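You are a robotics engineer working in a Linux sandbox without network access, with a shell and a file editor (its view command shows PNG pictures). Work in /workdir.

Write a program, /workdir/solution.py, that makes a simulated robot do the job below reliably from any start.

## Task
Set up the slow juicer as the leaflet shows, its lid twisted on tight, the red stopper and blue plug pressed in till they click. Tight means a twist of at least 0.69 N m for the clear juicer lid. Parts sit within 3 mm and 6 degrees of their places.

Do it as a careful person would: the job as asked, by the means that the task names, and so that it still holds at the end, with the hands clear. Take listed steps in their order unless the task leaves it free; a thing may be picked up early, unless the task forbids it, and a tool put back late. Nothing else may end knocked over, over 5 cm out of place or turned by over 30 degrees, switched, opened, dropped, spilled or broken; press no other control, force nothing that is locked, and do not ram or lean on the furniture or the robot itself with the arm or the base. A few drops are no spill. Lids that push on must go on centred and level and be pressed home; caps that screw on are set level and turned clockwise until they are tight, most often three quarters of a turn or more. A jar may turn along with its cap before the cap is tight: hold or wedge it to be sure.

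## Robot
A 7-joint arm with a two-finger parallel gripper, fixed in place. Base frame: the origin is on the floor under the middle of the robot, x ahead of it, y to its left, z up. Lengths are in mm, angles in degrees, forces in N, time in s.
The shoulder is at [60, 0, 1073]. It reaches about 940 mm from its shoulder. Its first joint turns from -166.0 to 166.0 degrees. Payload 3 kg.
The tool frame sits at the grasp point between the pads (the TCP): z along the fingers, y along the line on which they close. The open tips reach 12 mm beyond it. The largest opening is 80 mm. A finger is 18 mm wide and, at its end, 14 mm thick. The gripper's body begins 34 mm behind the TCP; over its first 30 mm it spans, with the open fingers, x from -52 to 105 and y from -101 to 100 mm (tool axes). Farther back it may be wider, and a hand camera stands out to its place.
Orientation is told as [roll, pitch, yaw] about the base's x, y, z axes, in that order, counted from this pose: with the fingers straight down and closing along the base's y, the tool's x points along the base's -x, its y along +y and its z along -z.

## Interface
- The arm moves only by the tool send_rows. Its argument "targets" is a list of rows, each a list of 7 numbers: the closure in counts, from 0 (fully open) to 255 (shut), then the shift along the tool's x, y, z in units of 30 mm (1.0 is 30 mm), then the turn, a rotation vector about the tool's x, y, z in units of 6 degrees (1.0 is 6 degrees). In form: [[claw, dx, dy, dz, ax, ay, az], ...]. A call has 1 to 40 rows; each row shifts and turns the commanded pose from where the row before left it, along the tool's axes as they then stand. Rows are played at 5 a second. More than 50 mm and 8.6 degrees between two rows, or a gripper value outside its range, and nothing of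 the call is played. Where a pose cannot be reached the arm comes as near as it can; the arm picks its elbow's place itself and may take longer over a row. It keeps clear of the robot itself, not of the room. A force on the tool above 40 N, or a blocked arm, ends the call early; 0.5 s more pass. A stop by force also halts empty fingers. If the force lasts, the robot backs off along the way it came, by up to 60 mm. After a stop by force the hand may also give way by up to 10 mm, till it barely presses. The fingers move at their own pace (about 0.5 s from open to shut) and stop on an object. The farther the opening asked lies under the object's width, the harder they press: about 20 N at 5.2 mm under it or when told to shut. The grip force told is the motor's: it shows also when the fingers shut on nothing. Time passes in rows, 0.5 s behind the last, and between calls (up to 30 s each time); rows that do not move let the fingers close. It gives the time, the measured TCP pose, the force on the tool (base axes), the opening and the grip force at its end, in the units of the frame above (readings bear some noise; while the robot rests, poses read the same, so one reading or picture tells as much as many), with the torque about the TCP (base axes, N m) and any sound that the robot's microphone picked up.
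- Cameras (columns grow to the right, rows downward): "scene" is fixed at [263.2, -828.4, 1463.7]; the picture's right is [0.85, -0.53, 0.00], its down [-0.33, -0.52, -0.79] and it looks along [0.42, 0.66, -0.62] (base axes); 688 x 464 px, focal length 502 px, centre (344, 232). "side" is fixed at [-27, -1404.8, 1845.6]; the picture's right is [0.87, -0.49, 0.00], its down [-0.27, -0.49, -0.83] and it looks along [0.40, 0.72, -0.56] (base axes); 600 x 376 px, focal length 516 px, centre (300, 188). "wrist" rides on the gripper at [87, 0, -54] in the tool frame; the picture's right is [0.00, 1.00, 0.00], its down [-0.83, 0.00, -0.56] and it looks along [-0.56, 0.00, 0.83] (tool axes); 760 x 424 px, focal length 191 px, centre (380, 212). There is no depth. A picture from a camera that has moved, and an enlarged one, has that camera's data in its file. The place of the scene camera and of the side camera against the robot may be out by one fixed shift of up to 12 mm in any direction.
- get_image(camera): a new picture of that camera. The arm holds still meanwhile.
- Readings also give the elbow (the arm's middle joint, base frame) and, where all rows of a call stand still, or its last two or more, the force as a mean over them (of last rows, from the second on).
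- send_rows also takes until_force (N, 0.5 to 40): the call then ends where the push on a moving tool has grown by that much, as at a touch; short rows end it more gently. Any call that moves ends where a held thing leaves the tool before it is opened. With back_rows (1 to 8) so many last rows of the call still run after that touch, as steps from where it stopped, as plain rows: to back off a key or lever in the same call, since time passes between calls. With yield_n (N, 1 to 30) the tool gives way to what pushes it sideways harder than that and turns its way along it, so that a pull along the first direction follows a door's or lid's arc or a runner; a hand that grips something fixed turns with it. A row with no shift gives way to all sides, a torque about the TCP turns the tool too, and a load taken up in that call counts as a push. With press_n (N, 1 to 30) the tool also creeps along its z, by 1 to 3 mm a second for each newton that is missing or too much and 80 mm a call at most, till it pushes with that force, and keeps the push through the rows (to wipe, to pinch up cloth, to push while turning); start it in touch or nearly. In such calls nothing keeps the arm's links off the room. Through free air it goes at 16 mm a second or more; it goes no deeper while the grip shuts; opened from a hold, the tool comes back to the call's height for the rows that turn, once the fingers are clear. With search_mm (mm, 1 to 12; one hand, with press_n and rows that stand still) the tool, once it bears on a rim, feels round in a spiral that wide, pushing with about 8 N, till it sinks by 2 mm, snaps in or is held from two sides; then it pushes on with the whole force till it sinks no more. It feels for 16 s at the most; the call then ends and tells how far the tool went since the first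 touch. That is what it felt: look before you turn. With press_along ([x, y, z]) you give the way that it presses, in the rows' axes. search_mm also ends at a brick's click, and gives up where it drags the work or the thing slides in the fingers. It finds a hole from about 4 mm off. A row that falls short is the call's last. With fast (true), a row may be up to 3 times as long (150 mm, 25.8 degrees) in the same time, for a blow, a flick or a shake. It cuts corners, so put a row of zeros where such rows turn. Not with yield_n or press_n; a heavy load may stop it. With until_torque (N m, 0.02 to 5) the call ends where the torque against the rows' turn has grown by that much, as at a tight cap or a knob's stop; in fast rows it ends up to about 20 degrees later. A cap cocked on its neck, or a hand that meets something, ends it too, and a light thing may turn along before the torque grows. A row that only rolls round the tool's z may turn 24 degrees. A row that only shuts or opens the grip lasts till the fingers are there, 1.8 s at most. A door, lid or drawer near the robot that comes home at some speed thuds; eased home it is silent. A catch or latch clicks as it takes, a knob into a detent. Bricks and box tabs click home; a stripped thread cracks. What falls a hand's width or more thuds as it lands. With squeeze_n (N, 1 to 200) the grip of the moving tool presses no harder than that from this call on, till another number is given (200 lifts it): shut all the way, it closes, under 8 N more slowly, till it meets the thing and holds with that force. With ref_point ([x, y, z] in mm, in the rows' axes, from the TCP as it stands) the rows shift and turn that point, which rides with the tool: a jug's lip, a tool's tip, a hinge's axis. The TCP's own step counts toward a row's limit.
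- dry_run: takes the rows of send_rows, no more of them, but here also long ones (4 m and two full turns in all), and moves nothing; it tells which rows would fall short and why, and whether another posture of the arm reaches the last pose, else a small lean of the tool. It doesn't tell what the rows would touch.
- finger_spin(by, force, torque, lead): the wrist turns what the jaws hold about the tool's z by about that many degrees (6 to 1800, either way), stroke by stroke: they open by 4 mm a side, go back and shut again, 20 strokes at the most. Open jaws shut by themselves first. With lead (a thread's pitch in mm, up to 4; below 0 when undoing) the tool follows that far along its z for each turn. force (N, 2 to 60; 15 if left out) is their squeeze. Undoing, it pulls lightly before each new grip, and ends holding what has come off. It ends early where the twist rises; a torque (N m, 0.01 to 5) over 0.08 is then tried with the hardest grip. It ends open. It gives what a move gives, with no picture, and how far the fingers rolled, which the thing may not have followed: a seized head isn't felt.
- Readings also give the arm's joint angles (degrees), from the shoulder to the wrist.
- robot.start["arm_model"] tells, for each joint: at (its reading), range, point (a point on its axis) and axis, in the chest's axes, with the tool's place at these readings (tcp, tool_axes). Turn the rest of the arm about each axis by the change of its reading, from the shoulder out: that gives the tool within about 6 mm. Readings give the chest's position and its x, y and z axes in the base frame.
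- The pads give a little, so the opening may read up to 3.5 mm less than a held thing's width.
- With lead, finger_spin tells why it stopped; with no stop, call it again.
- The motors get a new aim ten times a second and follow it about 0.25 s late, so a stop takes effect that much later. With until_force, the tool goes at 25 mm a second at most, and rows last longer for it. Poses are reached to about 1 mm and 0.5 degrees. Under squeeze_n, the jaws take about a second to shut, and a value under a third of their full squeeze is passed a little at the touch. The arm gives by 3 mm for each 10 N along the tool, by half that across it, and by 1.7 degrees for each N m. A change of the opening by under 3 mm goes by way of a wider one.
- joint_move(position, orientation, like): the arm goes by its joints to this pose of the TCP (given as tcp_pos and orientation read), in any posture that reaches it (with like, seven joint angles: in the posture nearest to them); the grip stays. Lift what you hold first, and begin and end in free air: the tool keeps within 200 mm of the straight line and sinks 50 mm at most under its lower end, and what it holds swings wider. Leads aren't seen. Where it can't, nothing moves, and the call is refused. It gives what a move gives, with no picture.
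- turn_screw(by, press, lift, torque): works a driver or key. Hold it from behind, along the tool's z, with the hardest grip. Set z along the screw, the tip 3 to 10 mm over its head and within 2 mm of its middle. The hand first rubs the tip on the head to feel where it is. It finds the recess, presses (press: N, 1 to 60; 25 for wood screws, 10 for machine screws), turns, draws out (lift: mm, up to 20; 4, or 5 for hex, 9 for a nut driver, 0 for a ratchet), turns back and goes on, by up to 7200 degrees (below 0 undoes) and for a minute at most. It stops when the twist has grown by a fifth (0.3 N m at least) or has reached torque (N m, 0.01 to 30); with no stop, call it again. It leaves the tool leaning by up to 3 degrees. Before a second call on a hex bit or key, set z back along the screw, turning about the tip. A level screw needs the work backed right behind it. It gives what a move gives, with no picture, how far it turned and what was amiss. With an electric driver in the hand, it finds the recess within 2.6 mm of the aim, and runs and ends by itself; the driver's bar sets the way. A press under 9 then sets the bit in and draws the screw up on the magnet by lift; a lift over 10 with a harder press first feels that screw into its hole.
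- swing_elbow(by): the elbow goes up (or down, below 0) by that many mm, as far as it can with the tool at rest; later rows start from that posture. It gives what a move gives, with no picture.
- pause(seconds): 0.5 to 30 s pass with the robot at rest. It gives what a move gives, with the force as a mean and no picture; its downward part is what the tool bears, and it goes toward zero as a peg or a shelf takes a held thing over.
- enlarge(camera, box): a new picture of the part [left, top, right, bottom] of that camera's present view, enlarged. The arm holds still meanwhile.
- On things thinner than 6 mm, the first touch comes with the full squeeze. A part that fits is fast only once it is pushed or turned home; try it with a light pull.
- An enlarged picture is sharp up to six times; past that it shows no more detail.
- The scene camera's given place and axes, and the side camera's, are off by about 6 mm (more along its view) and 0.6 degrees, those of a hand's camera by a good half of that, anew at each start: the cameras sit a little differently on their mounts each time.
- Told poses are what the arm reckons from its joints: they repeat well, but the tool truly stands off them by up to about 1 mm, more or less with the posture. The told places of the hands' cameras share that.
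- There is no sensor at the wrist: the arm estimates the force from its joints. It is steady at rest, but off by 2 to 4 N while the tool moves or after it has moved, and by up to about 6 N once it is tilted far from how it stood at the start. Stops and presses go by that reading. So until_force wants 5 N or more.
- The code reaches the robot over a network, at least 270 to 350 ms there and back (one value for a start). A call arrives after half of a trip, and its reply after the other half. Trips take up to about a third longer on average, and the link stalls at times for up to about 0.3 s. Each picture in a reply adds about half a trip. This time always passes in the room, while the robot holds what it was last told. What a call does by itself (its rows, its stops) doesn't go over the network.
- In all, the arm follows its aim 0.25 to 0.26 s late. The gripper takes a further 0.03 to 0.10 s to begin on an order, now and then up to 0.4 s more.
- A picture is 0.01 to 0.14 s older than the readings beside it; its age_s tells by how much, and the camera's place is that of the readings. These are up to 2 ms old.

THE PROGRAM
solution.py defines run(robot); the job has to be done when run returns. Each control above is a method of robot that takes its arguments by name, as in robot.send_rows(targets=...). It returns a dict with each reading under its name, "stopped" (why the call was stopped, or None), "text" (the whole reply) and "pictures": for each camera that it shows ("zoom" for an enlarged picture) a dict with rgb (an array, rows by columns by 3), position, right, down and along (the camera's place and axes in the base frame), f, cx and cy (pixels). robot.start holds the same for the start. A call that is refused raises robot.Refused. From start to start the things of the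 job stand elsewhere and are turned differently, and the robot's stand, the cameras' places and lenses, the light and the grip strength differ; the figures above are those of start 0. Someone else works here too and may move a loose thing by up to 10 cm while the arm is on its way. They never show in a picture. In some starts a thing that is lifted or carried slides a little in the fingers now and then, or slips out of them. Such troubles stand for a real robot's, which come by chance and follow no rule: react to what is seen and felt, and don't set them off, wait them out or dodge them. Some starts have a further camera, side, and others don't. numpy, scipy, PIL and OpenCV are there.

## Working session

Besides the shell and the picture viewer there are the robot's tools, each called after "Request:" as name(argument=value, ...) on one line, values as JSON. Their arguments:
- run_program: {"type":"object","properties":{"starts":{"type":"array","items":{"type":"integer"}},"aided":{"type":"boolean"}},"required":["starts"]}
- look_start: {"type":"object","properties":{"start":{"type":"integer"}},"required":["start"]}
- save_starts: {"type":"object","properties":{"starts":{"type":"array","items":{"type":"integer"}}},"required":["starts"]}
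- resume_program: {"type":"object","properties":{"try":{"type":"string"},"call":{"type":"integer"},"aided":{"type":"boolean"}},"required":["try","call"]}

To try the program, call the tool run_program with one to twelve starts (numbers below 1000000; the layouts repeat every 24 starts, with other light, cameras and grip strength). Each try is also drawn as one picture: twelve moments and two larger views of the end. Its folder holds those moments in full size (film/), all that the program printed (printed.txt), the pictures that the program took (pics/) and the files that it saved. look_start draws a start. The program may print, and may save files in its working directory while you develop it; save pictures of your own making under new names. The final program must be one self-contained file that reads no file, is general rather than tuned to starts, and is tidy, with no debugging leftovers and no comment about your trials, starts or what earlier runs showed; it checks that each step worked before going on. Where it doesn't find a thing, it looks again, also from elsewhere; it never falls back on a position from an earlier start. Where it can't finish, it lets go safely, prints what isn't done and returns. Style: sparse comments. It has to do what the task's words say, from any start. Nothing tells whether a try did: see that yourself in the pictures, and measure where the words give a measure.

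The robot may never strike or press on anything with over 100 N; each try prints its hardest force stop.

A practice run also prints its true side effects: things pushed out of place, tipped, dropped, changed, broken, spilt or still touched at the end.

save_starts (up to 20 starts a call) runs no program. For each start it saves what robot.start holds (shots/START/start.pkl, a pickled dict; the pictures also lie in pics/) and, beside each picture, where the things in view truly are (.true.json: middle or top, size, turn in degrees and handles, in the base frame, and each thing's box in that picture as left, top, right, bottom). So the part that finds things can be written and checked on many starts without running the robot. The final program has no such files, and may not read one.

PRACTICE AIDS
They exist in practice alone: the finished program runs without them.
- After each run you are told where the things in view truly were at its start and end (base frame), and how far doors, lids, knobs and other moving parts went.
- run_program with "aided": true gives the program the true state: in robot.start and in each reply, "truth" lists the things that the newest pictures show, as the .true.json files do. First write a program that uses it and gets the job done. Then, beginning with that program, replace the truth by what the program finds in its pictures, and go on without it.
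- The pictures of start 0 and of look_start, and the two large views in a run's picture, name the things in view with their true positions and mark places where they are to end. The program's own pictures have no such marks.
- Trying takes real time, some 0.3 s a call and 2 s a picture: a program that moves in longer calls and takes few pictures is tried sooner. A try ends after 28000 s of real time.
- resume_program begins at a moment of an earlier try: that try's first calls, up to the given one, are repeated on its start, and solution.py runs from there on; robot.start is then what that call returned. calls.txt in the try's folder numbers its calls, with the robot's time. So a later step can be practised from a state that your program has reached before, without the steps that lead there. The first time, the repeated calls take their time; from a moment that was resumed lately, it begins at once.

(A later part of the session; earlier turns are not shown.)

```bash
cd /workdir; ls dev runs; wc -l dev/*.py; cat dev/a_geom.py dev/b_shape.py
```

```text
dev:
a_geom.py
b_shape.py
c_models.py
cal0.pkl
calib0.py
d_view.py
e1.py
e2.py
e3.py
e_fit.py
f_arm.py
lib0.py
mk.sh
mont.py
t2.py
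t3.py
t4.py
t5.py
t6.py
t7.py
t8.py
t9.py

runs:
002_start0
003_start0
004_start0
005_start1
005_start15
005_start18
005_start3
   82 dev/a_geom.py
  218 dev/b_shape.py
   67 dev/c_models.py
   18 dev/calib0.py
  131 dev/d_view.py
   16 dev/e1.py
   21 dev/e2.py
   28 dev/e3.py
  247 dev/e_fit.py
  112 dev/f_arm.py
   53 dev/lib0.py
   11 dev/mont.py
   10 dev/t2.py
   33 dev/t3.py
   31 dev/t4.py
   49 dev/t5.py
   38 dev/t6.py
   11 dev/t7.py
    5 dev/t8.py
    8 dev/t9.py
 1189 total
"""Sets up the slow juicer: finds each part with the hand camera, fits it, and checks its seat."""
import cv2
import numpy as np
from scipy.spatial import ConvexHull
from scipy.spatial.transform import Rotation

EX, EY, EZ = np.eye(3)
TABLE, BOARD = 750.0, 762.0


# ---------------------------------------------------------------- geometry

def norm(v):
    return np.linalg.norm(v, axis=-1)


def unit(v):
    v = np.asarray(v, float)
    return v / np.maximum(norm(v), 1e-9)[..., None]


def frame(rot=None, pos=(0, 0, 0)):
    pose = np.eye(4)
    if rot is not None:
        pose[:3, :3] = rot
    pose[:3, 3] = pos
    return pose


def shift(x=0.0, y=0.0, z=0.0):
    return frame(None, (x, y, z))


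def turn(axis, degrees):
    return frame(Rotation.from_rotvec(unit(axis) * np.radians(degrees)).as_matrix())


def inv(pose):
    return np.linalg.inv(pose)


def apply(pose, points):
    return np.asarray(points, float) @ pose[:3, :3].T + pose[:3, 3]


def moved(pose, offset):
    return shift(*offset) @ pose


def twisted(pose, twist, pivot):
    """The pose after a shift twist[:3] and a turn twist[3:] (radians) about a point."""
    rot = Rotation.from_rotvec(twist[3:]).as_matrix()
    return frame(rot, pivot + twist[:3] - rot @ pivot) @ pose


def swing(a, b):
    """The shortest turn that takes direction a to direction b."""
    axis = np.cross(a, b)
    return turn(axis if norm(axis) > 1e-9 else EX, angle(a, b))


def angle(a, b):
    return float(np.degrees(np.arccos(np.clip(unit(a) @ unit(b), -1, 1))))


def turn_between(a, b):
    return float(np.degrees(Rotation.from_matrix(a[:3, :3].T @ b[:3, :3]).magnitude()))


def heading(v):
    return float(np.degrees(np.arctan2(v[1], v[0])))


def wrap(degrees, period=360):
    return (degrees + period / 2) % period - period / 2


def ring(radius, count, z=0.0):
    a = (np.arange(count) + 0.5) * 2 * np.pi / count
    return np.c_[radius * np.cos(a), radius * np.sin(a), np.full(count, z)]


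# ---------------------------------------------------------------- solids

# hue, saturation, and brightness relative to the bright part of the picture
COLOURS = {
    "red": ((-20, 13), (0.42, 2), (-1, 9)),
    "orange": ((14, 35), (0.64, 2), (0.3, 9)),
    "brown": ((8, 34), (0.27, 0.8), (-1, 0.8)),
    "gold": ((28, 54), (0.55, 2), (-1, 1.1)),
    "yellow": ((36, 62), (0.5, 2), (0.3, 9)),
    "green": ((68, 130), (0.35, 2), (-1, 9)),
    "blue": ((195, 235), (0.38, 2), (-1, 9)),
    "black": (None, (-1, 0.42), (-1, 0.58)),
    "grey": (None, (-1, 0.2), (0.25, 9)),
    "white": (None, (-1, 0.22), (0.5, 9)),
    "clear": (None, (-1, 0.23), (0.46, 9)),
    "smoke": (None, (-1, 0.4), (0.22, 9)),
}


class Lathe:
    """A body of revolution; the outline (r, z) is closed and runs outward along the bottom first."""

    def __init__(self, colour, outline, at=(0, 0), blunt=()):
        self.colour, self.at = colour, np.array([*at, 0.0])
        self.solid = colour not in ("clear", "smoke")
        self.a = np.array(outline, float)
        self.b = np.roll(self.a, -1, 0)
        self.along = unit(self.b - self.a)
        self.length = norm(self.b - self.a)
        self.out = np.c_[self.along[:, 1], -self.along[:, 0]]
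        self.faces = np.flatnonzero(self.a[:, 0] + self.b[:, 0] > 0)
        self.corners = [i for i in range(len(self.a)) if self.a[i, 0] > 0 and i not in blunt]

    def creases(self, step):
        """Points, tangents and outward normals of the circular edges."""
        for i in self.corners:
            r, z = self.a[i]
            radial = ring(1, int(np.clip(2 * np.pi * r / step, 10, 90)))
            nr, nz = unit(self.out[i] + self.out[i - 1])
            yield self.at + r * radial + z * EZ, np.cross(EZ, radial), nr * radial + nz * EZ

    def outlines(self, eye, step):
        eye = eye - self.at
        for i in self.faces:
            (nr, nz), (r, z) = self.out[i], self.a[i]
            count = int(self.length[i] / step + 0.4)
            cos = (nr * r - nz * (eye[2] - z)) / (nr * norm(eye[:2]) + 1e-9)
            if nr < 0.1 or abs(cos) > 0.98 or not count:
                continue
            rz = self.a[i] + np.outer((np.arange(count) + 0.5) / count, self.b[i] - self.a[i])
            for side in (-1, 1):
                phi = np.arctan2(eye[1], eye[0]) + side * np.arccos(cos)
                basis = np.array([[np.cos(phi), np.sin(phi), 0], EZ])
                both = np.tile([self.along[i] @ basis, self.out[i] @ basis], (count, 1, 1))
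                yield self.at + rz @ basis, both[:, 0], both[:, 1]

    def skin(self, step):
        for i in self.faces:
            count = max(1, int(self.length[i] / step + 0.5))
            for s in (np.arange(count) + 0.5) / count:
                r, z = self.a[i] + s * (self.b[i] - self.a[i])
                radial = ring(1, max(3, int(2 * np.pi * r / step)))
                yield self.at + r * radial + z * EZ, self.out[i, 0] * radial + self.out[i, 1] * EZ

    def hides(self, points, eye):
        p, d, f = points - self.at, eye - points, self.faces
        nr, nz = self.out[f].T
        k = (self.out[f] * self.a[f]).sum(1) - p[:, 2:] * nz
        m = d[:, 2:] * nz
        qa = nr ** 2 * (d[:, :2] ** 2).sum(1)[:, None] - m ** 2
        qb = nr ** 2 * (p[:, :2] * d[:, :2]).sum(1)[:, None] + k * m
        qc = nr ** 2 * (p[:, :2] ** 2).sum(1)[:, None] - k ** 2
        root = np.sqrt(np.maximum(qb ** 2 - qa * qc, 0))
        hit = np.zeros(len(p), bool)
        for sign in (-1, 1):
            t = (sign * root - qb) / np.where(np.abs(qa) < 1e-9, 1e-9, qa)
            dr = np.hypot(p[:, :1] + t * d[:, :1], p[:, 1:2] + t * d[:, 1:2]) - self.a[f, 0]
            dz = p[:, 2:] + t * d[:, 2:] - self.a[f, 1]
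            s = dr * self.along[f, 0] + dz * self.along[f, 1]
            on = (np.abs(dr * nr + dz * nz) < 0.02) & (s >= 0) & (s <= self.length[f])
            hit |= (on & (t > 0) & (t < 1)).any(1)
        return hit

    def distance(self, points):
        p = points - self.at
        r, z = np.hypot(p[:, :1], p[:, 1:2]), p[:, 2:]
        f = self.faces
        dr, dz = r - self.a[f, 0], z - self.a[f, 1]
        s = np.clip(dr * self.along[f, 0] + dz * self.along[f, 1], 0, self.length[f])
        gap = np.hypot(dr - s * self.along[f, 0], dz - s * self.along[f, 1]).min(1)
        spans = (z > self.a[f, 1]) != (z > self.b[f, 1])
        outside_of = (dr * self.along[f, 1] - dz * self.along[f, 0]) * self.along[f, 1] < 0
        return np.where((spans & outside_of).sum(1) % 2, -gap, gap)


class Block:
    """A box; only a box with sharp edges lends them to a fit."""

    def __init__(self, colour, low, high, pose=None, sharp=False):
        self.colour, self.sharp, self.solid = colour, sharp, True
        self.half = np.abs(np.subtract(high, low)) / 2
        self.pose = (np.eye(4) if pose is None else pose) @ shift(*np.add(low, high) / 2)
        self.back = inv(self.pose)

    def creases(self, step):
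        for axis in range(3 if self.sharp else 0):
            count = int(2 * self.half[axis] / step)
            for signs in ((1, 1), (1, -1), (-1, 1), (-1, -1)):
                out = np.tile(np.insert(signs, axis, 0), (count, 1))
                p = out * self.half
                p[:, axis] = ((np.arange(count) + 0.5) / max(count, 1) * 2 - 1) * self.half[axis]
                rot = self.pose[:3, :3]
                yield apply(self.pose, p), np.tile(rot[:, axis], (count, 1)), unit(out) @ rot.T

    def outlines(self, eye, step):
        return ()

    def skin(self, step):
        counts = np.maximum(1, 2 * self.half / step + 0.5).astype(int)
        for axis in range(3):
            for side in (-1, 1):
                ticks = [(np.arange(n) + 0.5) / n * 2 - 1 for n in counts]
                ticks[axis] = [side]
                p = np.stack(np.meshgrid(*ticks), -1).reshape(-1, 3) * self.half
                yield apply(self.pose, p), np.tile(side * self.pose[:3, axis], (len(p), 1))

    def hides(self, points, eye):
        p = apply(self.back, points)
        d = apply(self.back, eye) - p + 1e-9
        t0, t1 = (-self.half - p) / d, (self.half - p) / d
        return np.maximum(np.minimum(t0, t1).max(1), 0) < np.minimum(np.maximum(t0, t1).min(1), 1)

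    def distance(self, points):
        q = np.abs(apply(self.back, points)) - self.half
        return norm(np.maximum(q, 0)) + np.minimum(q.max(1), 0)


class Wire:
    """A thin edge along a path, such as a rib or the outline of a plate."""
    solid, colour = False, None

    def __init__(self, path):
        self.path = np.array(path, float)

    def creases(self, step):
        run = np.r_[0, np.cumsum(norm(np.diff(self.path, axis=0)))]
        s = np.arange(step / 2, run[-1], step)
        p, q = (np.stack([np.interp(s + ds, run, c) for c in self.path.T], 1) for ds in (0, 0.1))
        yield p, unit(q - p), np.tile(EZ, (len(p), 1))

    def outlines(self, eye, step):
        return ()

    def skin(self, step):
        return ()

    def distance(self, points):
        return np.full(len(points), np.inf)


class Shape:
    """A rigid thing made of solids, with its origin at the middle of its foot.

    The solids are round about the axis; marks are not, and repeat after period degrees.
    """

    def __init__(self, *solids, marks=(), period=0, lying=90, step=None):
        self.solids, self.period, self.lying = solids + tuple(marks), period, lying
        cloud = np.vstack([p for s in self.solids for p, *_ in (*s.skin(6), *s.creases(6))])
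        self.height, self.radius = cloud[:, 2].max(), norm(cloud[:, :2]).max()
        self.middle = self.height / 2 * EZ
        self.size = norm(cloud - self.middle).max()
        self.step = step or min(self.size / 9, 5)
        self.fixed = [c for s in self.solids for c in s.creases(self.step)]
        patches = [(p, n, s.colour) for s in self.solids for p, n in s.skin(1.4 * self.step)]
        self.cloud = np.vstack([c[0] for c in patches + self.fixed])
        self.hull = self.cloud[ConvexHull(self.cloud).vertices]
        patches = [p for p in patches if p[2] in COLOURS]
        if patches:
            order = np.random.default_rng(0).permutation(sum(len(p[0]) for p in patches))[:500]
            self.skin, self.normals = (np.vstack([p[i] for p in patches])[order] for i in (0, 1))
            self.colours = np.concatenate([[c] * len(p) for p, _, c in patches])[order]
            self.main_colour = max(sorted(set(self.colours)), key=list(self.colours).count)
        self.core = Shape(*solids, lying=lying) if marks else self
        self.marks = Marks(self, *marks) if marks else None

    def hides(self, points, eye):
        hidden = np.zeros(len(points), bool)
        for solid in self.solids:
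            if solid.solid:
                hidden |= solid.hides(points, eye)
        return hidden

    def edges(self, eye):
        """Points and tangents of the edges seen from a point."""
        parts = self.fixed + [c for s in self.solids for c in s.outlines(eye, self.step)]
        points, tangents, normals = (np.vstack([c[i] for c in parts]) for i in range(3))
        seen = ~self.hides(points + 0.25 * normals, eye)
        return points[seen], tangents[seen]

    def patches(self, eye, most):
        """Points of the surface seen from a point, and their colours."""
        index = np.flatnonzero((unit(eye - self.skin) * self.normals).sum(1) > 0.3)[:2 * most]
        index = index[~self.hides(self.skin[index] + 0.25 * self.normals[index], eye)][:most]
        return self.skin[index], self.colours[index]

    def distance(self, points):
        return np.min([s.distance(points) for s in self.solids], axis=0)


class Marks(Shape):
    """Only the marks of a shape, hidden by the whole of it."""

    def __init__(self, whole, *marks):
        super().__init__(*marks, step=3)
        self.hides = whole.hides
```

```bash
cd /workdir; cat dev/c_models.py dev/d_view.py
```

```text
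# ---------------------------------------------------------------- the parts

def tube(colour, inner, outer, low, high, at=(0, 0)):
    return Lathe(colour, [(inner, low), (outer, low), (outer, high), (inner, high)], at)


def beaker(colour):
    return Shape(Lathe(colour, [(0, 0), (25.8, 0), (29, 58), (26, 58), (23, 4.2), (0, 4.2)]))


def plug(colour, stem, head):
    return Shape(Lathe(colour, [(0, 0), (stem - 1.4, 0), (stem, 1.4), (stem, 8), (head, 8), (head, 22),
                                (head - 2, 24), (0, 24)], blunt=(2, 3)))


def plate_outline(x, y, r, z):
    corners = [(x - r, y - r), (r - x, y - r), (r - x, r - y), (x - r, r - y)]
    path = [(cx + r * np.cos(a), cy + r * np.sin(a), z) for k, (cx, cy) in enumerate(corners)
            for a in np.radians(np.linspace(90 * k, 90 * k + 90, 7))]
    return Wire(path + path[:1])


def strut(colour, degrees):
    return Block(colour, (45, -4, 6), (49.5, 4, 54), turn(EZ, degrees), sharp=True)


SHAPES = {
    "juice beaker": beaker("clear"),
    "pulp beaker": beaker("black"),
    "sieve": Shape(tube("green", 21.9, 29.5, 18, 28),
                   Lathe("steel", [(0, 0), (17, 0), (24.3, 18), (22, 18), (15, 3), (0, 3)], blunt=(2, 3))),
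    "drum": Shape(Lathe("smoke", [(10, 0.5), (55, 0.5), (55, 56), (52, 56), (51, 55), (51, 6), (10, 6)], blunt=(0, 3)),
                  marks=(Block("black", (-102, -10, 18), (-54, 10, 34)), tube("black", 5.4, 9, 34, 42, (-88, 0)),
                         Block("grey", (54, -17, 16), (102, 17, 34)), tube("grey", 8.7, 12.5, 34, 42, (86, 0))),
                  period=360),
    "stopper": plug("red", 4.9, 9),
    "plug": plug("blue", 7.8, 12),
    "seal": Shape(Lathe("yellow", [(11, 0), (16, 0), (17, 0.9), (17, 11), (16, 12), (11, 12), (9.9, 11), (9.9, 0.9)],
                        blunt=(0, 1))),
    "wiper": Shape(tube("white", 44.5, 49.8, 0, 6),
                   Lathe("white", [(44.5, 54), (49.8, 54), (49.8, 64), (45.4, 64), (44.5, 63)], blunt=(3,)),
                   marks=(strut("white", 0), strut("red", 90), strut("white", 180), strut("red", 270)), period=180),
    "strainer": Shape(tube("black", 39.9, 43.7, 60, 76), tube("black", 17.8, 32.9, 0, 4.3),
                      Lathe("gold", [(30.2, 4.3), (32.8, 4.3), (42.9, 60), (40, 60)], blunt=(1, 2, 3))),
    "auger": Shape(Lathe("brown", [(0, 0), (23.4, 0), (27, 44), (12, 64), (12, 84), (10, 86), (0, 86)])),
    "lid": Shape(tube("black", 55.6, 59.4, 0, 14),
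                 Lathe("smoke", [(51, 14), (55, 14), (55, 46.2), (24, 46.2), (24, 95.2), (23, 96), (21, 96), (21, 42.5),
                                 (51, 42.5)], blunt=(0, 1, 5, 8))),
    "hopper": Shape(Lathe("red", [(24.5, 0), (28.2, 0), (28.2, 16.8), (45.9, 30), (45.9, 42), (41.9, 42), (41.9, 30),
                                  (26.5, 18), (22, 18), (21, 17), (21, 14), (24.5, 14)], blunt=(8,))),
    "pusher": Shape(Lathe("black", [(0, 0), (19.8, 0), (20, 38.5), (25, 38.5), (25, 43.2), (13, 43.2), (13, 75),
                                    (10, 78), (0, 78)]), lying=82),
    "brush": Shape(Lathe("orange", [(0, 0), (4.3, 0), (4.3, 43), (6, 49.5), (6, 74), (3, 80), (0, 80)], blunt=(2, 3, 4, 5)),
                   Lathe("bristle", [(0, 80), (7.5, 80), (7.5, 113), (0, 113)], blunt=(1, 2)), step=2.5),
}
BASE = Shape(Lathe("black", [(0, 79), (61.2, 79), (61.2, 88.5), (57.8, 88.5), (55.8, 86.4), (55.8, 80), (0, 80)]),
             Lathe("red", [(0, 6), (66.2, 6), (66.2, 46), (62, 79), (0, 79)], blunt=(2, 3)),
             Lathe("black", [(0, 80), (9.5, 80), (9.5, 95), (8, 96.5), (0, 96.5)]),
             Lathe("steel", [(0, 96.5), (6.6, 96.5), (6.6, 113), (4.4, 116), (0, 116)], blunt=(1,)),
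             Lathe("steel", [(0, 80), (3.8, 80), (3.8, 85.5), (0, 85.5)], (0, 32)),
             tube("black", 27, 30, 6, 12, (-101, 0)), tube("black", 27, 30, 6, 12, (101, 0)),
             tube("black", 5, 8.5, 6, 32, (68, -54)),
             plate_outline(137.5, 67.5, 25, 6), period=360)
HOLDERS = Shape(tube("wood", 5, 8.5, 0, 22, (70, -160)), tube("wood", 8.5, 12, 0, 8, (20, -120)),
                tube("wood", 5.5, 9, 0, 8, (20, -185)))


# ---------------------------------------------------------------- pictures

def within(values, limits, softness):
    return np.clip(0.5 + np.minimum(values - limits[0], limits[1] - values) / softness, 0, 1)


class View:
    """One picture with its camera, prepared for edge and colour look-ups."""

    def __init__(self, picture, tool=None, mount=None):
        self.rgb, self.f, self.tool = np.ascontiguousarray(picture["rgb"]), picture["f"], tool
        self.centre = np.array([picture["cx"], picture["cy"]]) - 0.5
        axes = np.array([picture["right"], picture["down"], picture["along"]], float).T
        self.pose = frame(axes, picture["position"]) if tool is None else tool @ mount
        self.error = 8.0 if tool is None else 0.5
        self.limit = np.array(self.rgb.shape[1::-1]) - 1
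        self.screens, self.maps, self.balance = [], {}, np.ones(3)
        tone = cv2.GaussianBlur(np.sqrt(self.rgb.astype(np.float32) + 12), (0, 0), 1.0)
        gx, gy = cv2.Scharr(tone, -1, 1, 0) / 32, cv2.Scharr(tone, -1, 0, 1) / 32
        tensor = np.dstack([(gx * gx).sum(2), (gx * gy).sum(2), (gy * gy).sum(2)])
        noise = np.quantile(tensor[::3, ::3, 0] + tensor[::3, ::3, 2], 0.3)
        self.tensor = tensor / np.float32(max(noise, 2e-4))

    @property
    def eye(self):
        return self.pose[:3, 3]

    def project(self, points):
        q = (points - self.eye) @ self.pose[:3, :3]
        depth = np.maximum(q[..., 2], 1e-3)
        return self.centre + self.f * q[..., :2] / depth[..., None], depth

    def inside(self, pixels, margin=2):
        return ((pixels > margin) & (pixels < self.limit - margin)).all(-1)

    def cells(self, points):
        """Row and column of each point, and whether it is in the picture."""
        pixels = self.project(points)[0]
        at = np.clip(pixels + 0.5, 0, self.limit).astype(int)
        return at[..., 1], at[..., 0], self.inside(pixels)

    def unscreened(self, points):
        free = np.ones(len(points), bool)
        if len(points):
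            rays = unit(points - self.eye)
            for shape, pose in self.screens:
                offset = apply(pose, shape.middle) - self.eye
                if norm(np.cross(rays, offset)).min() < shape.size:
                    back = inv(pose)
                    free &= ~shape.hides(apply(back, points), apply(back, self.eye))
        return free

    def colour(self, name):
        """How well each pixel agrees with a colour, from 0 to 1."""
        if "hsv" not in self.maps:
            smooth = cv2.GaussianBlur(self.rgb, (0, 0), 1.0) * self.balance.astype(np.float32)
            hsv = cv2.cvtColor(smooth + 3, cv2.COLOR_RGB2HSV)
            hsv[..., 0], hsv[..., 2] = wrap(hsv[..., 0] - 140) + 140, hsv[..., 2] / np.quantile(hsv[::4, ::4, 2], 0.8)
            self.maps["hsv"] = hsv.astype(np.float16)
        if name not in self.maps:
            agree = 1.0
            for channel, (limits, softness) in enumerate(zip(COLOURS[name], (6, 0.08, 0.12))):
                if limits:
                    agree = agree * within(self.maps["hsv"][..., channel].astype(np.float32), limits, softness)
            self.maps[name] = agree.astype(np.float16)
        return self.maps[name]

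    def edge_distance(self):
        """Pixels to the nearest edge, for each of eight edge directions."""
        if "edges" not in self.maps:
            xx, xy, yy = np.moveaxis(self.tensor, 2, 0)
            size, way = np.minimum(np.hypot(xx - yy, 2 * xy) ** 0.5 * 50, 2e4), np.arctan2(2 * xy, xx - yy) / 2
            edges = cv2.Canny((size * np.cos(way)).astype(np.int16), (size * np.sin(way)).astype(np.int16),
                              130, 220, L2gradient=True) > 0
            gaps = [cv2.distanceTransform(np.uint8(~edges | (np.abs(wrap(way - k * np.pi / 8, np.pi)) > 0.33)),
                                          cv2.DIST_L2, 3) for k in range(8)]
            self.maps["edges"] = np.minimum(gaps, 250).astype(np.float16)
        return self.maps["edges"]

    def edges(self, shape, pose):
        """The shape's visible edge points: place, pixel, normal in the picture, pixels per mm of shift."""
        points, tangents = shape.edges(apply(inv(pose), self.eye))
        points, tangents = apply(pose, points), tangents @ pose[:3, :3].T
        pixels, depth = self.project(points)
        run = self.project(points + 0.1 * tangents)[0] - pixels
        keep = self.inside(pixels) & (norm(run) * depth / self.f > 0.02) & self.unscreened(points)
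        points, pixels, depth, normals = points[keep], pixels[keep], depth[keep], unit(run[keep, ::-1] * [-1, 1])
        slope = np.c_[normals * self.f, -((pixels - self.centre) * normals).sum(1)] / depth[:, None]
        return points, pixels, normals, slope @ self.pose[:3, :3].T

    def crossings(self, pixels, normals, reach):
        """Strength (0 to 1) and exact offset of the picture's edges along each normal."""
        steps = np.arange(-reach - 1, reach + 2)
        at = (pixels[:, None] + steps[:, None] * normals[:, None]).astype(np.float32)
        xx, xy, yy = np.moveaxis(cv2.remap(self.tensor, at, None, cv2.INTER_LINEAR), 2, 0)
        nx, ny = normals[:, :1], normals[:, 1:]
        across = np.maximum(xx * nx * nx + 2 * xy * nx * ny + yy * ny * ny, 0)
        size = np.sqrt(across)
        low, mid, high = size[:, :-2], size[:, 1:-1], size[:, 2:]
        power = np.maximum(across - 6 * (xx + yy - across), 0)[:, 1:-1]
        strength = np.where((mid > low) & (mid >= high), power / (power + 16), 0)
        return strength, steps[1:-1] + np.clip(0.5 * (low - high) / np.minimum(low + high - 2 * mid, -1e-6), -0.5, 0.5)

    def hues(self, shape, pose, offsets, most=70):
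        """Colour agreement, and the share of the shape in view, for each offset of the pose."""
        points, colours = shape.patches(apply(inv(pose), self.eye), most)
        points = apply(pose, points)
        free = self.unscreened(points)
        rows, columns, inside = self.cells(points + offsets[:, None])
        inside = inside & free
        agree = np.zeros(inside.shape)
        for name in set(colours):
            mine = colours == name
            agree[:, mine] = self.colour(name)[rows[:, mine], columns[:, mine]]
        seen = inside.sum(1)
        return (agree * inside).sum(1) / np.maximum(seen, 1), seen / max(len(points), 1)

    def outlines(self, shape, pose, offsets, tolerance, most=80):
        """How nearly the shape's edges lie on picture edges of their direction, for each offset of the pose."""
        points, _, normals, slope = self.edges(shape, pose)
        if len(points) < 6:
            return np.zeros(len(offsets))
        pick = np.linspace(0, len(points) - 1, min(most, len(points))).astype(int)
        way = np.round(np.arctan2(normals[pick, 1], normals[pick, 0]) * 8 / np.pi).astype(int)
        rows, columns, inside = self.cells(points[pick] + offsets[:, None])
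        width = max(tolerance * np.median(norm(slope)), 1.5)
        near, cross = (np.exp(-0.5 * (self.edge_distance()[k % 8, rows, columns].astype(np.float32) / width) ** 2)
                       for k in (way, way + 4))
        return ((near - 0.4 * cross) * inside).sum(1) / (inside.sum(1) + 4)
```

```bash
cd /workdir; cat dev/e_fit.py dev/f_arm.py
```

```text
# ---------------------------------------------------------------- fitting

class Matches:
    """Candidate picture edges for every model edge point, in mm across the edge."""

    def __init__(self, shape, poses, views, reach):
        rows = []
        for number, (pose, view) in enumerate(zip(poses, views)):
            points, pixels, normals, slope = view.edges(shape, pose)
            if len(points) < 8:
                continue
            scale = norm(slope)[:, None]
            strength, offset = view.crossings(pixels, normals, max(3, int(np.ceil(reach * np.median(scale)))))
            best = np.argsort(-strength * np.exp(-(offset / scale / max(reach, 2)) ** 2), axis=1)[:, :4]
            share = 25 / (len(points) + 40) / np.maximum(1 / scale[:, 0], 0.25) ** 2
            rows.append((points, slope / scale, np.take_along_axis(offset, best, 1) / scale,
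                         np.take_along_axis(strength, best, 1), 1 / scale[:, 0], share, np.full(len(points), number)))
        self.found = bool(rows)
        if rows:
            self.points, self.way, self.offset, self.strength, self.pixel, self.share, self.view = map(
                np.concatenate, zip(*rows))

    def jacobian(self, pivot):
        return np.c_[self.way, np.cross(self.points - pivot, self.way)]

    def nearest(self, travel, width):
        """Weight and remaining gap of each point's likeliest edge after it has travelled so far."""
        gap = self.offset - travel[..., None]
        weight = self.strength * np.exp(-0.5 * (gap / np.maximum(width, 0.8 * self.pixel)[:, None]) ** 2)
        best = weight.argmax(-1)[..., None]
        return np.take_along_axis(weight, best, -1)[..., 0], np.take_along_axis(gap, best, -1)[..., 0]

    def solve(self, jacobian, stiffness, rest, reach, tries):
        """Reweighted least squares from several starts, with a spring toward rest."""
        mean_square = jacobian.T @ jacobian / len(jacobian)
        spread = np.linalg.cholesky(np.linalg.inv(mean_square * 25 / reach ** 2 + stiffness))
        x = np.random.default_rng(0).normal(size=(tries, len(rest))) @ spread.T
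        x[0] = 0
        for width in reach * np.array([0.45, 0.35, 0.28, 0.22, 0.2]):
            weight, gap = self.nearest(x @ jacobian.T, width)
            weighted = jacobian.T * (weight * self.share)[:, None]
            force = (weighted @ gap[..., None])[..., 0] + (rest - x) @ stiffness
            x = x + np.linalg.solve(weighted @ jacobian + stiffness, force[..., None])[..., 0]
        gain = self.nearest(x @ jacobian.T, width)[0] @ (self.share * np.maximum(width, self.pixel) ** 2)
        return x[np.argmax(gain - 0.5 * (((x - rest) @ stiffness) * (x - rest)).sum(1))]


def springs(mm, degrees, axes=np.eye(3)):
    """Stiffness of a belief that a pose is right to so many mm and degrees along and about the axes."""
    both = np.kron(np.eye(2), axes)
    return both @ np.diag(np.r_[np.ones(3) * mm, np.ones(3) * np.radians(degrees)] ** -2.0) @ both.T


class Fit:
    """The pose of a shape that best explains some pictures, with a score from 0 to 1 for each picture."""

    def __init__(self, shape, pose, views, reach=4.0, belief=None):
        belief = springs(15, 30) if belief is None else belief
        guess, slips = pose, np.zeros((len(views), 3))
        self.pose, self.score, self.scores, self.seen = pose, 0.0, np.zeros(len(views)), np.zeros(len(views))
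        for round_, width in enumerate((reach, max(reach / 2, 1.5), 1.5)):
            matches = Matches(shape, [moved(pose, s) for s in slips], views, width)
            if not matches.found:
                return
            pivot = apply(pose, shape.middle)
            jacobian = np.hstack([matches.jacobian(pivot)] +
                                 [matches.way * (matches.view == k)[:, None] for k in range(len(views))])
            stiffness = np.diag(np.r_[np.zeros(6), np.repeat([v.error ** -2 for v in views], 3)])
            stiffness[:6, :6] = belief
            if not shape.period:
                stiffness[3:6, 3:6] += 1e6 * np.outer(pose[:3, 2], pose[:3, 2])
            rest = np.r_[apply(guess, shape.middle) - pivot,
                         Rotation.from_matrix(guess[:3, :3] @ pose[:3, :3].T).as_rotvec(), -slips.ravel()]
            x = matches.solve(jacobian, stiffness, rest, width, (12, 6, 1)[round_])
            pose, slips = twisted(pose, x[:6], pivot), slips + x[6:].reshape(-1, 3)
        weight = matches.nearest(jacobian @ x, 0.4)[0]
        self.pose = pose
        for k, view in enumerate(views):
            mine = weight[matches.view == k]
            if len(mine):
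                hue, seen = view.hues(shape, pose, slips[k:k + 1])
                self.scores[k], self.seen[k] = mine.sum() / (len(mine) + 5) * min(1, hue[0] / 0.75), seen[0]
        self.score = float(self.scores @ self.seen / (self.seen.sum() + 0.1))


def calibrate(base, mount, views):
    """The base's pose and the hand camera's true mount, from pictures of the base taken all round."""
    stiffness = np.zeros((12, 12))
    stiffness[:6, :6], stiffness[6:, 6:] = springs([30, 30, 0.01], [0.01, 0.01, 10]), springs(4, 0.4)
    for reach in (5, 3, 2, 1.5, 1.5):
        for view in views:
            view.pose = view.tool @ mount
        matches = Matches(BASE, [base] * len(views), views, reach)
        if not matches.found:
            break
        jacobian = np.c_[matches.jacobian(base[:3, 3]), np.zeros((len(matches.view), 6))]
        for k, view in enumerate(views):
            mine = matches.view == k
            jacobian[mine, 6:] = -matches.jacobian(view.eye)[mine] @ np.kron(np.eye(2), view.tool[:3, :3])
        rest = np.r_[np.zeros(6), MOUNT[:3, 3] - mount[:3, 3],
                     Rotation.from_matrix(MOUNT[:3, :3] @ mount[:3, :3].T).as_rotvec()]
        x = matches.solve(jacobian, stiffness, rest, reach, 12 if reach > 2 else 1)
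        base, mount = twisted(base, x[:6], base[:3, 3]), twisted(mount, x[6:], mount[:3, 3])
    for view in views:
        view.pose = view.tool @ mount
    return base, mount


def rough_scores(shape, pose, offsets, views, tolerance):
    """A quick score of the pose at many offsets; colour first, then edges where the colour agrees."""
    hues, seen = np.transpose([view.hues(shape, pose, offsets, 30) for view in views], (1, 0, 2))
    hue = (hues * seen).sum(0) / (seen.sum(0) + 0.1)
    scores = np.zeros(len(offsets))
    alive = np.flatnonzero(hue > 0.3)
    if len(alive):
        middle = offsets[alive[np.argmin(norm(offsets[alive] - offsets[alive].mean(0)))]]
        for view, weight in zip(views, seen[:, alive]):
            if weight.any():
                scores[alive] += weight * view.outlines(shape, moved(pose, middle), offsets[alive] - middle, tolerance)
    return (scores / (seen.sum(0) + 0.3) + 0.1) * np.minimum(hue / 0.75, 1)


def grid(half, step):
    ticks = np.arange(-half, half + 1e-6, step)
    return np.stack(np.meshgrid(ticks, ticks, [0.0]), -1).reshape(-1, 3)


def best_spin(shape, pose, views):
    """The pose turned about its own axis to where the pictures agree best."""
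    options = [pose @ turn(EZ, a) for a in np.arange(0, shape.period, 4)]
    still = np.zeros((1, 3))

    def worth(option):
        return sum((v.outlines(shape.marks, option, still, 2.0)[0] + 0.3) * v.hues(shape.marks, option, still)[0][0]
                   for v in views)
    return max(options, key=worth) if options else pose


def find_base(views):
    """The base's pose from wide pictures: a big red patch at table height, then its outline."""
    best = None
    for view in views:
        count, _, stats, middles = cv2.connectedComponentsWithStats(np.uint8(view.colour("red") > 0.5))
        for k in 1 + np.argsort(-stats[1:, 4])[:4]:
            ray = view.pose[:3, :3] @ np.r_[(middles[k] - view.centre) / view.f, 1]
            spot = view.eye + ray * (BOARD + 45 - view.eye[2]) / ray[2]
            if ray[2] > 0 or norm(spot - SHOULDER) > 1100:
                continue
            offsets, options = grid(72, 6), []
            for yaw in heading(spot - SHOULDER) - 90 + np.arange(-84, 85, 7):
                pose = shift(*spot[:2], BOARD) @ turn(EZ, yaw)
                scores = rough_scores(BASE, pose, offsets, [view], 4.0)
                options.append((scores.max(), moved(pose, offsets[scores.argmax()])))
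            for _, pose in sorted(options, key=lambda o: -o[0])[:3]:
                fit = Fit(BASE, pose, [view], 7, springs([30, 30, 0.1], [0.1, 0.1, 20]))
                if best is None or fit.score > best.score:
                    best = fit
    return best


class Bench:
    """The table with the board and the base on it, and the parts as they were last seen."""

    def __init__(self, base):
        self.base, self.parts = base, {}

    def local(self, points):
        return apply(inv(self.base), points)

    def ground(self, points):
        p = self.local(points)
        return np.where((np.abs(p[..., 0]) < 420) & (np.abs(p[..., 1] + 60) < 170), BOARD, TABLE)

    def things(self, without=()):
        return [(BASE, self.base), (HOLDERS, self.base)] + [
            (SHAPES[name], pose) for name, pose in self.parts.items() if name not in without]

    def stances(self, shape, spot, half, thorough):
        """Ways in which a part may lie near a spot: upright, tipped over an edge of the board, or any way."""
        x, y, _ = self.local(spot)
        near = half + min(shape.radius, 55)
        edges = [a for a, gap in ((0, x - 420), (90, y - 110), (180, x + 420), (270, y + 230)) if abs(gap) < near]
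        tips = [(0, 0)] + [(a, t) for a in edges for t in ((11, 24) if shape.size > 30 else (28,))]
        if thorough:
            tips = [(0, 180)] + [(a, 20) for a in range(0, 360, 45)] + [(a, shape.lying) for a in range(0, 360, 20)]
        return [frame(self.base[:3, :3]) @ turn(EZ, a) @ turn(EY, t) for a, t in tips]

    def search(self, name, views, spots, half, thorough=False):
        """The best fit of a part whose middle is within half (mm) of one of the spots."""
        shape, options = SHAPES[name], []
        core, step = shape.core, min(4.0, shape.size / 5)
        others = self.things([name])
        for spot in spots:
            spot = np.r_[spot[:2], BOARD + shape.height / 2]
            facing = [v for v in views if v.inside(v.project(spot + grid(half, half))[0]).mean() > 0.3]
            facing = sorted(facing, key=lambda v: norm(v.eye - spot) / v.f)[:3]
            if not facing or rough_colour(core, spot, half, facing) < 0.25:
                continue
            for stance in self.stances(core, spot, half, thorough):
                pose = moved(stance, spot - apply(stance, shape.middle))
                offsets, cloud = grid(half, step), apply(pose, core.hull)
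                feet = cloud[cloud[:, 2] < cloud[:, 2].min() + 25][::2]
                offsets[:, 2] = (self.ground(feet + offsets[:, None]) - feet[:, 2]).max(1)
                scores = rough_scores(core, pose, offsets, facing, 0.6 * step)
                for k in np.argsort(-scores)[:12]:
                    option = moved(pose, offsets[k])
                    if scores[k] > 0.1 and not overlaps(core, option, others):
                        options.append((scores[k], option, facing))
                        break
        fits = [Fit(core, pose, facing, 1.2 * step + 1)
                for _, pose, facing in sorted(options, key=lambda o: -o[0])[:6]]
        fits = [f for f in fits if self.rests(core, f.pose) and not overlaps(core, f.pose, others)]
        if not fits:
            return None
        pose = max(fits, key=lambda f: f.score).pose
        views = [v for v in views if v.inside(v.project(apply(pose, shape.middle))[0], -20)]
        return Fit(shape, best_spin(shape, pose, views), views, 3)

    def rests(self, shape, pose):
        cloud = apply(pose, shape.hull)
        return -7 < (cloud[:, 2] - self.ground(cloud)).min() < 14


def rough_colour(shape, spot, half, views):
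    """The most of a shape's main colour that the views show in a patch of its size near a spot."""
    points = spot + grid(half + 12, 4)
    side = int(round(np.sqrt(len(points))))
    best = 0.0
    for view in views:
        rows, columns, inside = view.cells(points)
        patch = (view.colour(shape.main_colour)[rows, columns] * inside).astype(np.float32).reshape(side, side)
        best = max(best, cv2.blur(patch, (3, 3)).max())
    return best


def overlaps(shape, pose, others):
    middle = apply(pose, shape.middle)
    for other, at in others:
        if norm(apply(at, other.middle) - middle) < shape.size + other.size:
            points = apply(inv(at) @ pose, shape.hull)
            if (other.distance(points) < -3).mean() > 0.05 or other.distance(apply(inv(at), [middle]))[0] < 0:
                return True
            if other is not HOLDERS and norm((apply(at, other.middle) - middle)[:2]) < 0.7 * other.core.radius:
                return True
    return False


# ---------------------------------------------------------------- the arm

DOWN = frame(np.diag([-1.0, 1.0, -1.0]))
MOUNT = frame(np.array([[0, 1, 0], [-0.8272, 0, -0.5619], [-0.5619, 0, 0.8272]]).T, (87, 0, -53))
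SHOULDER = np.array([60.0, 0.0, 1073.0])
UPPER_ARM, FOREARM, WRIST_OFFSET, WRIST_TO_TCP = 326.6, 392.8, 88.0, 207.0


def posture(tools):
    """Stretch (mm), the three wrist angles, and wrist and elbow places for tool poses, with the elbow up."""
    z = tools[..., :3, 2]
    hub = tools[..., :3, 3] - WRIST_TO_TCP * z - SHOULDER
    forearm = unit(hub * [1, 1, 0])
    for _ in range(8):
        link = unit(forearm - (forearm * z).sum(-1, keepdims=True) * z)
        wrist = hub - WRIST_OFFSET * link
        stretch, out = norm(wrist), unit(wrist * [1, 1, 0])
        cos = (stretch ** 2 + FOREARM ** 2 - UPPER_ARM ** 2) / (2 * stretch * FOREARM)
        pitch = (np.arcsin(wrist[..., 2] / stretch) - np.arccos(np.clip(cos, -1, 1)))[..., None]
        forearm = unit(forearm + out * np.cos(pitch - 0.2116) + EZ * np.sin(pitch - 0.2116))
    hinge, level = unit(np.cross(forearm, z)), np.cross(EZ, out)
    roll = np.degrees(np.arctan2((np.cross(level, hinge) * forearm).sum(-1), (level * hinge).sum(-1)))
    bend = np.degrees(np.arccos(np.clip((forearm * z).sum(-1), -1, 1)))
    spin = np.degrees(np.arctan2((link * tools[..., :3, 1]).sum(-1), -(link * tools[..., :3, 0]).sum(-1)))
    elbow = wrist - FOREARM * (out * np.cos(pitch) + EZ * np.sin(pitch))
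    return stretch, roll, bend, wrap(spin + 45) - 45, wrist + SHOULDER, elbow + SHOULDER


def strain(tools):
    """0 for an easy posture, 1 at the limit of what the arm does well."""
    stretch, roll, bend, spin, _, _ = posture(tools)
    return np.max([(stretch - 660) / 52, (330 - stretch) / 80, (np.abs(roll) - 60) / 50, (40 - bend) / 24,
                   (np.abs(spin + 45) - 120) / 34, np.zeros_like(spin)], axis=0)


def aimed(position, yaw, lean=(0, 0)):
    """A tool pose: fingers down, turned by yaw, then their tips swung toward lean (x, y in degrees)."""
    tip = Rotation.from_rotvec(np.radians([lean[1], -lean[0], 0])).as_matrix()
    return frame(tip @ (turn(EZ, yaw) @ DOWN)[:3, :3], position)


def attitude(tool):
    """Yaw, counted on the side that the wrist can turn through, and lean of a tool pose."""
    z = tool[:3, 2]
    upright = swing(z, -EZ) @ tool
    outward = heading(tool[:3, 3] - SHOULDER)
    _, roll, _, spin, _, _ = posture(tool)
    near = outward - spin - roll * 0.85
    return near + wrap(heading(-upright[:3, 0]) - near), unit(z[:2]) * angle(z, -EZ)


def between(a, b, step=40.0, degrees=8.0):
    """Poses along the straight way from a to b, without a."""
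    (yaw_a, lean_a), (yaw_b, lean_b) = attitude(a), attitude(b)
    if turn_between(a, b) < 20:
        yaw_b = yaw_a + wrap(yaw_b - yaw_a)
    swept = np.hypot(yaw_b - yaw_a, norm(lean_b - lean_a))
    count = int(max(1, np.ceil(norm(b[:3, 3] - a[:3, 3]) / step), np.ceil(swept / degrees)))
    return [aimed(a[:3, 3] + s * (b[:3, 3] - a[:3, 3]), yaw_a + s * (yaw_b - yaw_a), lean_a + s * (lean_b - lean_a))
            for s in np.arange(1, count + 1) / count]


class Arm:
    def __init__(self, robot):
        self.robot, self.claw, self.mount = robot, 0.0, MOUNT
        self.note(robot.start)

    def note(self, reply):
        self.reply = reply
        self.tool = frame(Rotation.from_euler("xyz", reply["orientation"], degrees=True).as_matrix(),
                          reply["tcp_pos"]) @ DOWN
        self.force, self.width = np.array(reply["ft_force"]), reply["grip_width"]
        return reply

    def rows(self, poses):
        rows = []
        for a, b in zip([self.tool, *poses], poses):
            step = inv(a) @ b
            spin = np.degrees(Rotation.from_matrix(step[:3, :3]).as_rotvec())
            rows.append([float(v) for v in (self.claw, *step[:3, 3] / 30, *spin / 6)])
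        return rows

    def follow(self, poses, **options):
        """Plays the poses; False if something stopped the arm."""
        for first in range(0, len(poses), 40):
            if self.note(self.robot.send_rows(targets=self.rows(poses[first:first + 40]), **options))["stopped"]:
                return False
        return True

    def go(self, goal, step=40.0, **options):
        return self.follow(between(self.tool, goal, step, min(8.0, step)), **options)

    def set_claw(self, opening):
        self.claw = float(np.clip(255 * (1 - opening / 80), 0, 255))

    def grip(self, opening, **options):
        self.set_claw(opening)
        self.follow([self.tool], **options)

    def look(self, points=None):
        """A picture from the hand camera, enlarged on the points."""
        box = [157, 0, 603, 249]
        if points is not None:
            q = apply(inv(self.tool @ self.mount), points)
            pixels = np.clip([380, 212] + 191 * q[:, :2] / np.maximum(q[:, 2:], 10), 0, [760, 424])
            zoom = np.clip((np.array([760, 424]) / (np.ptp(pixels, axis=0) + 8)).min(), 1, 6)
            half = np.array([380, 212]) / zoom
            middle = np.clip((pixels.min(0) + pixels.max(0)) / 2, half, [760, 424] - half)
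            box = [int(round(v)) for v in (*middle - half, *middle + half)]
        return View(self.robot.enlarge(camera="wrist", box=box)["pictures"]["zoom"], self.tool, self.mount)
```

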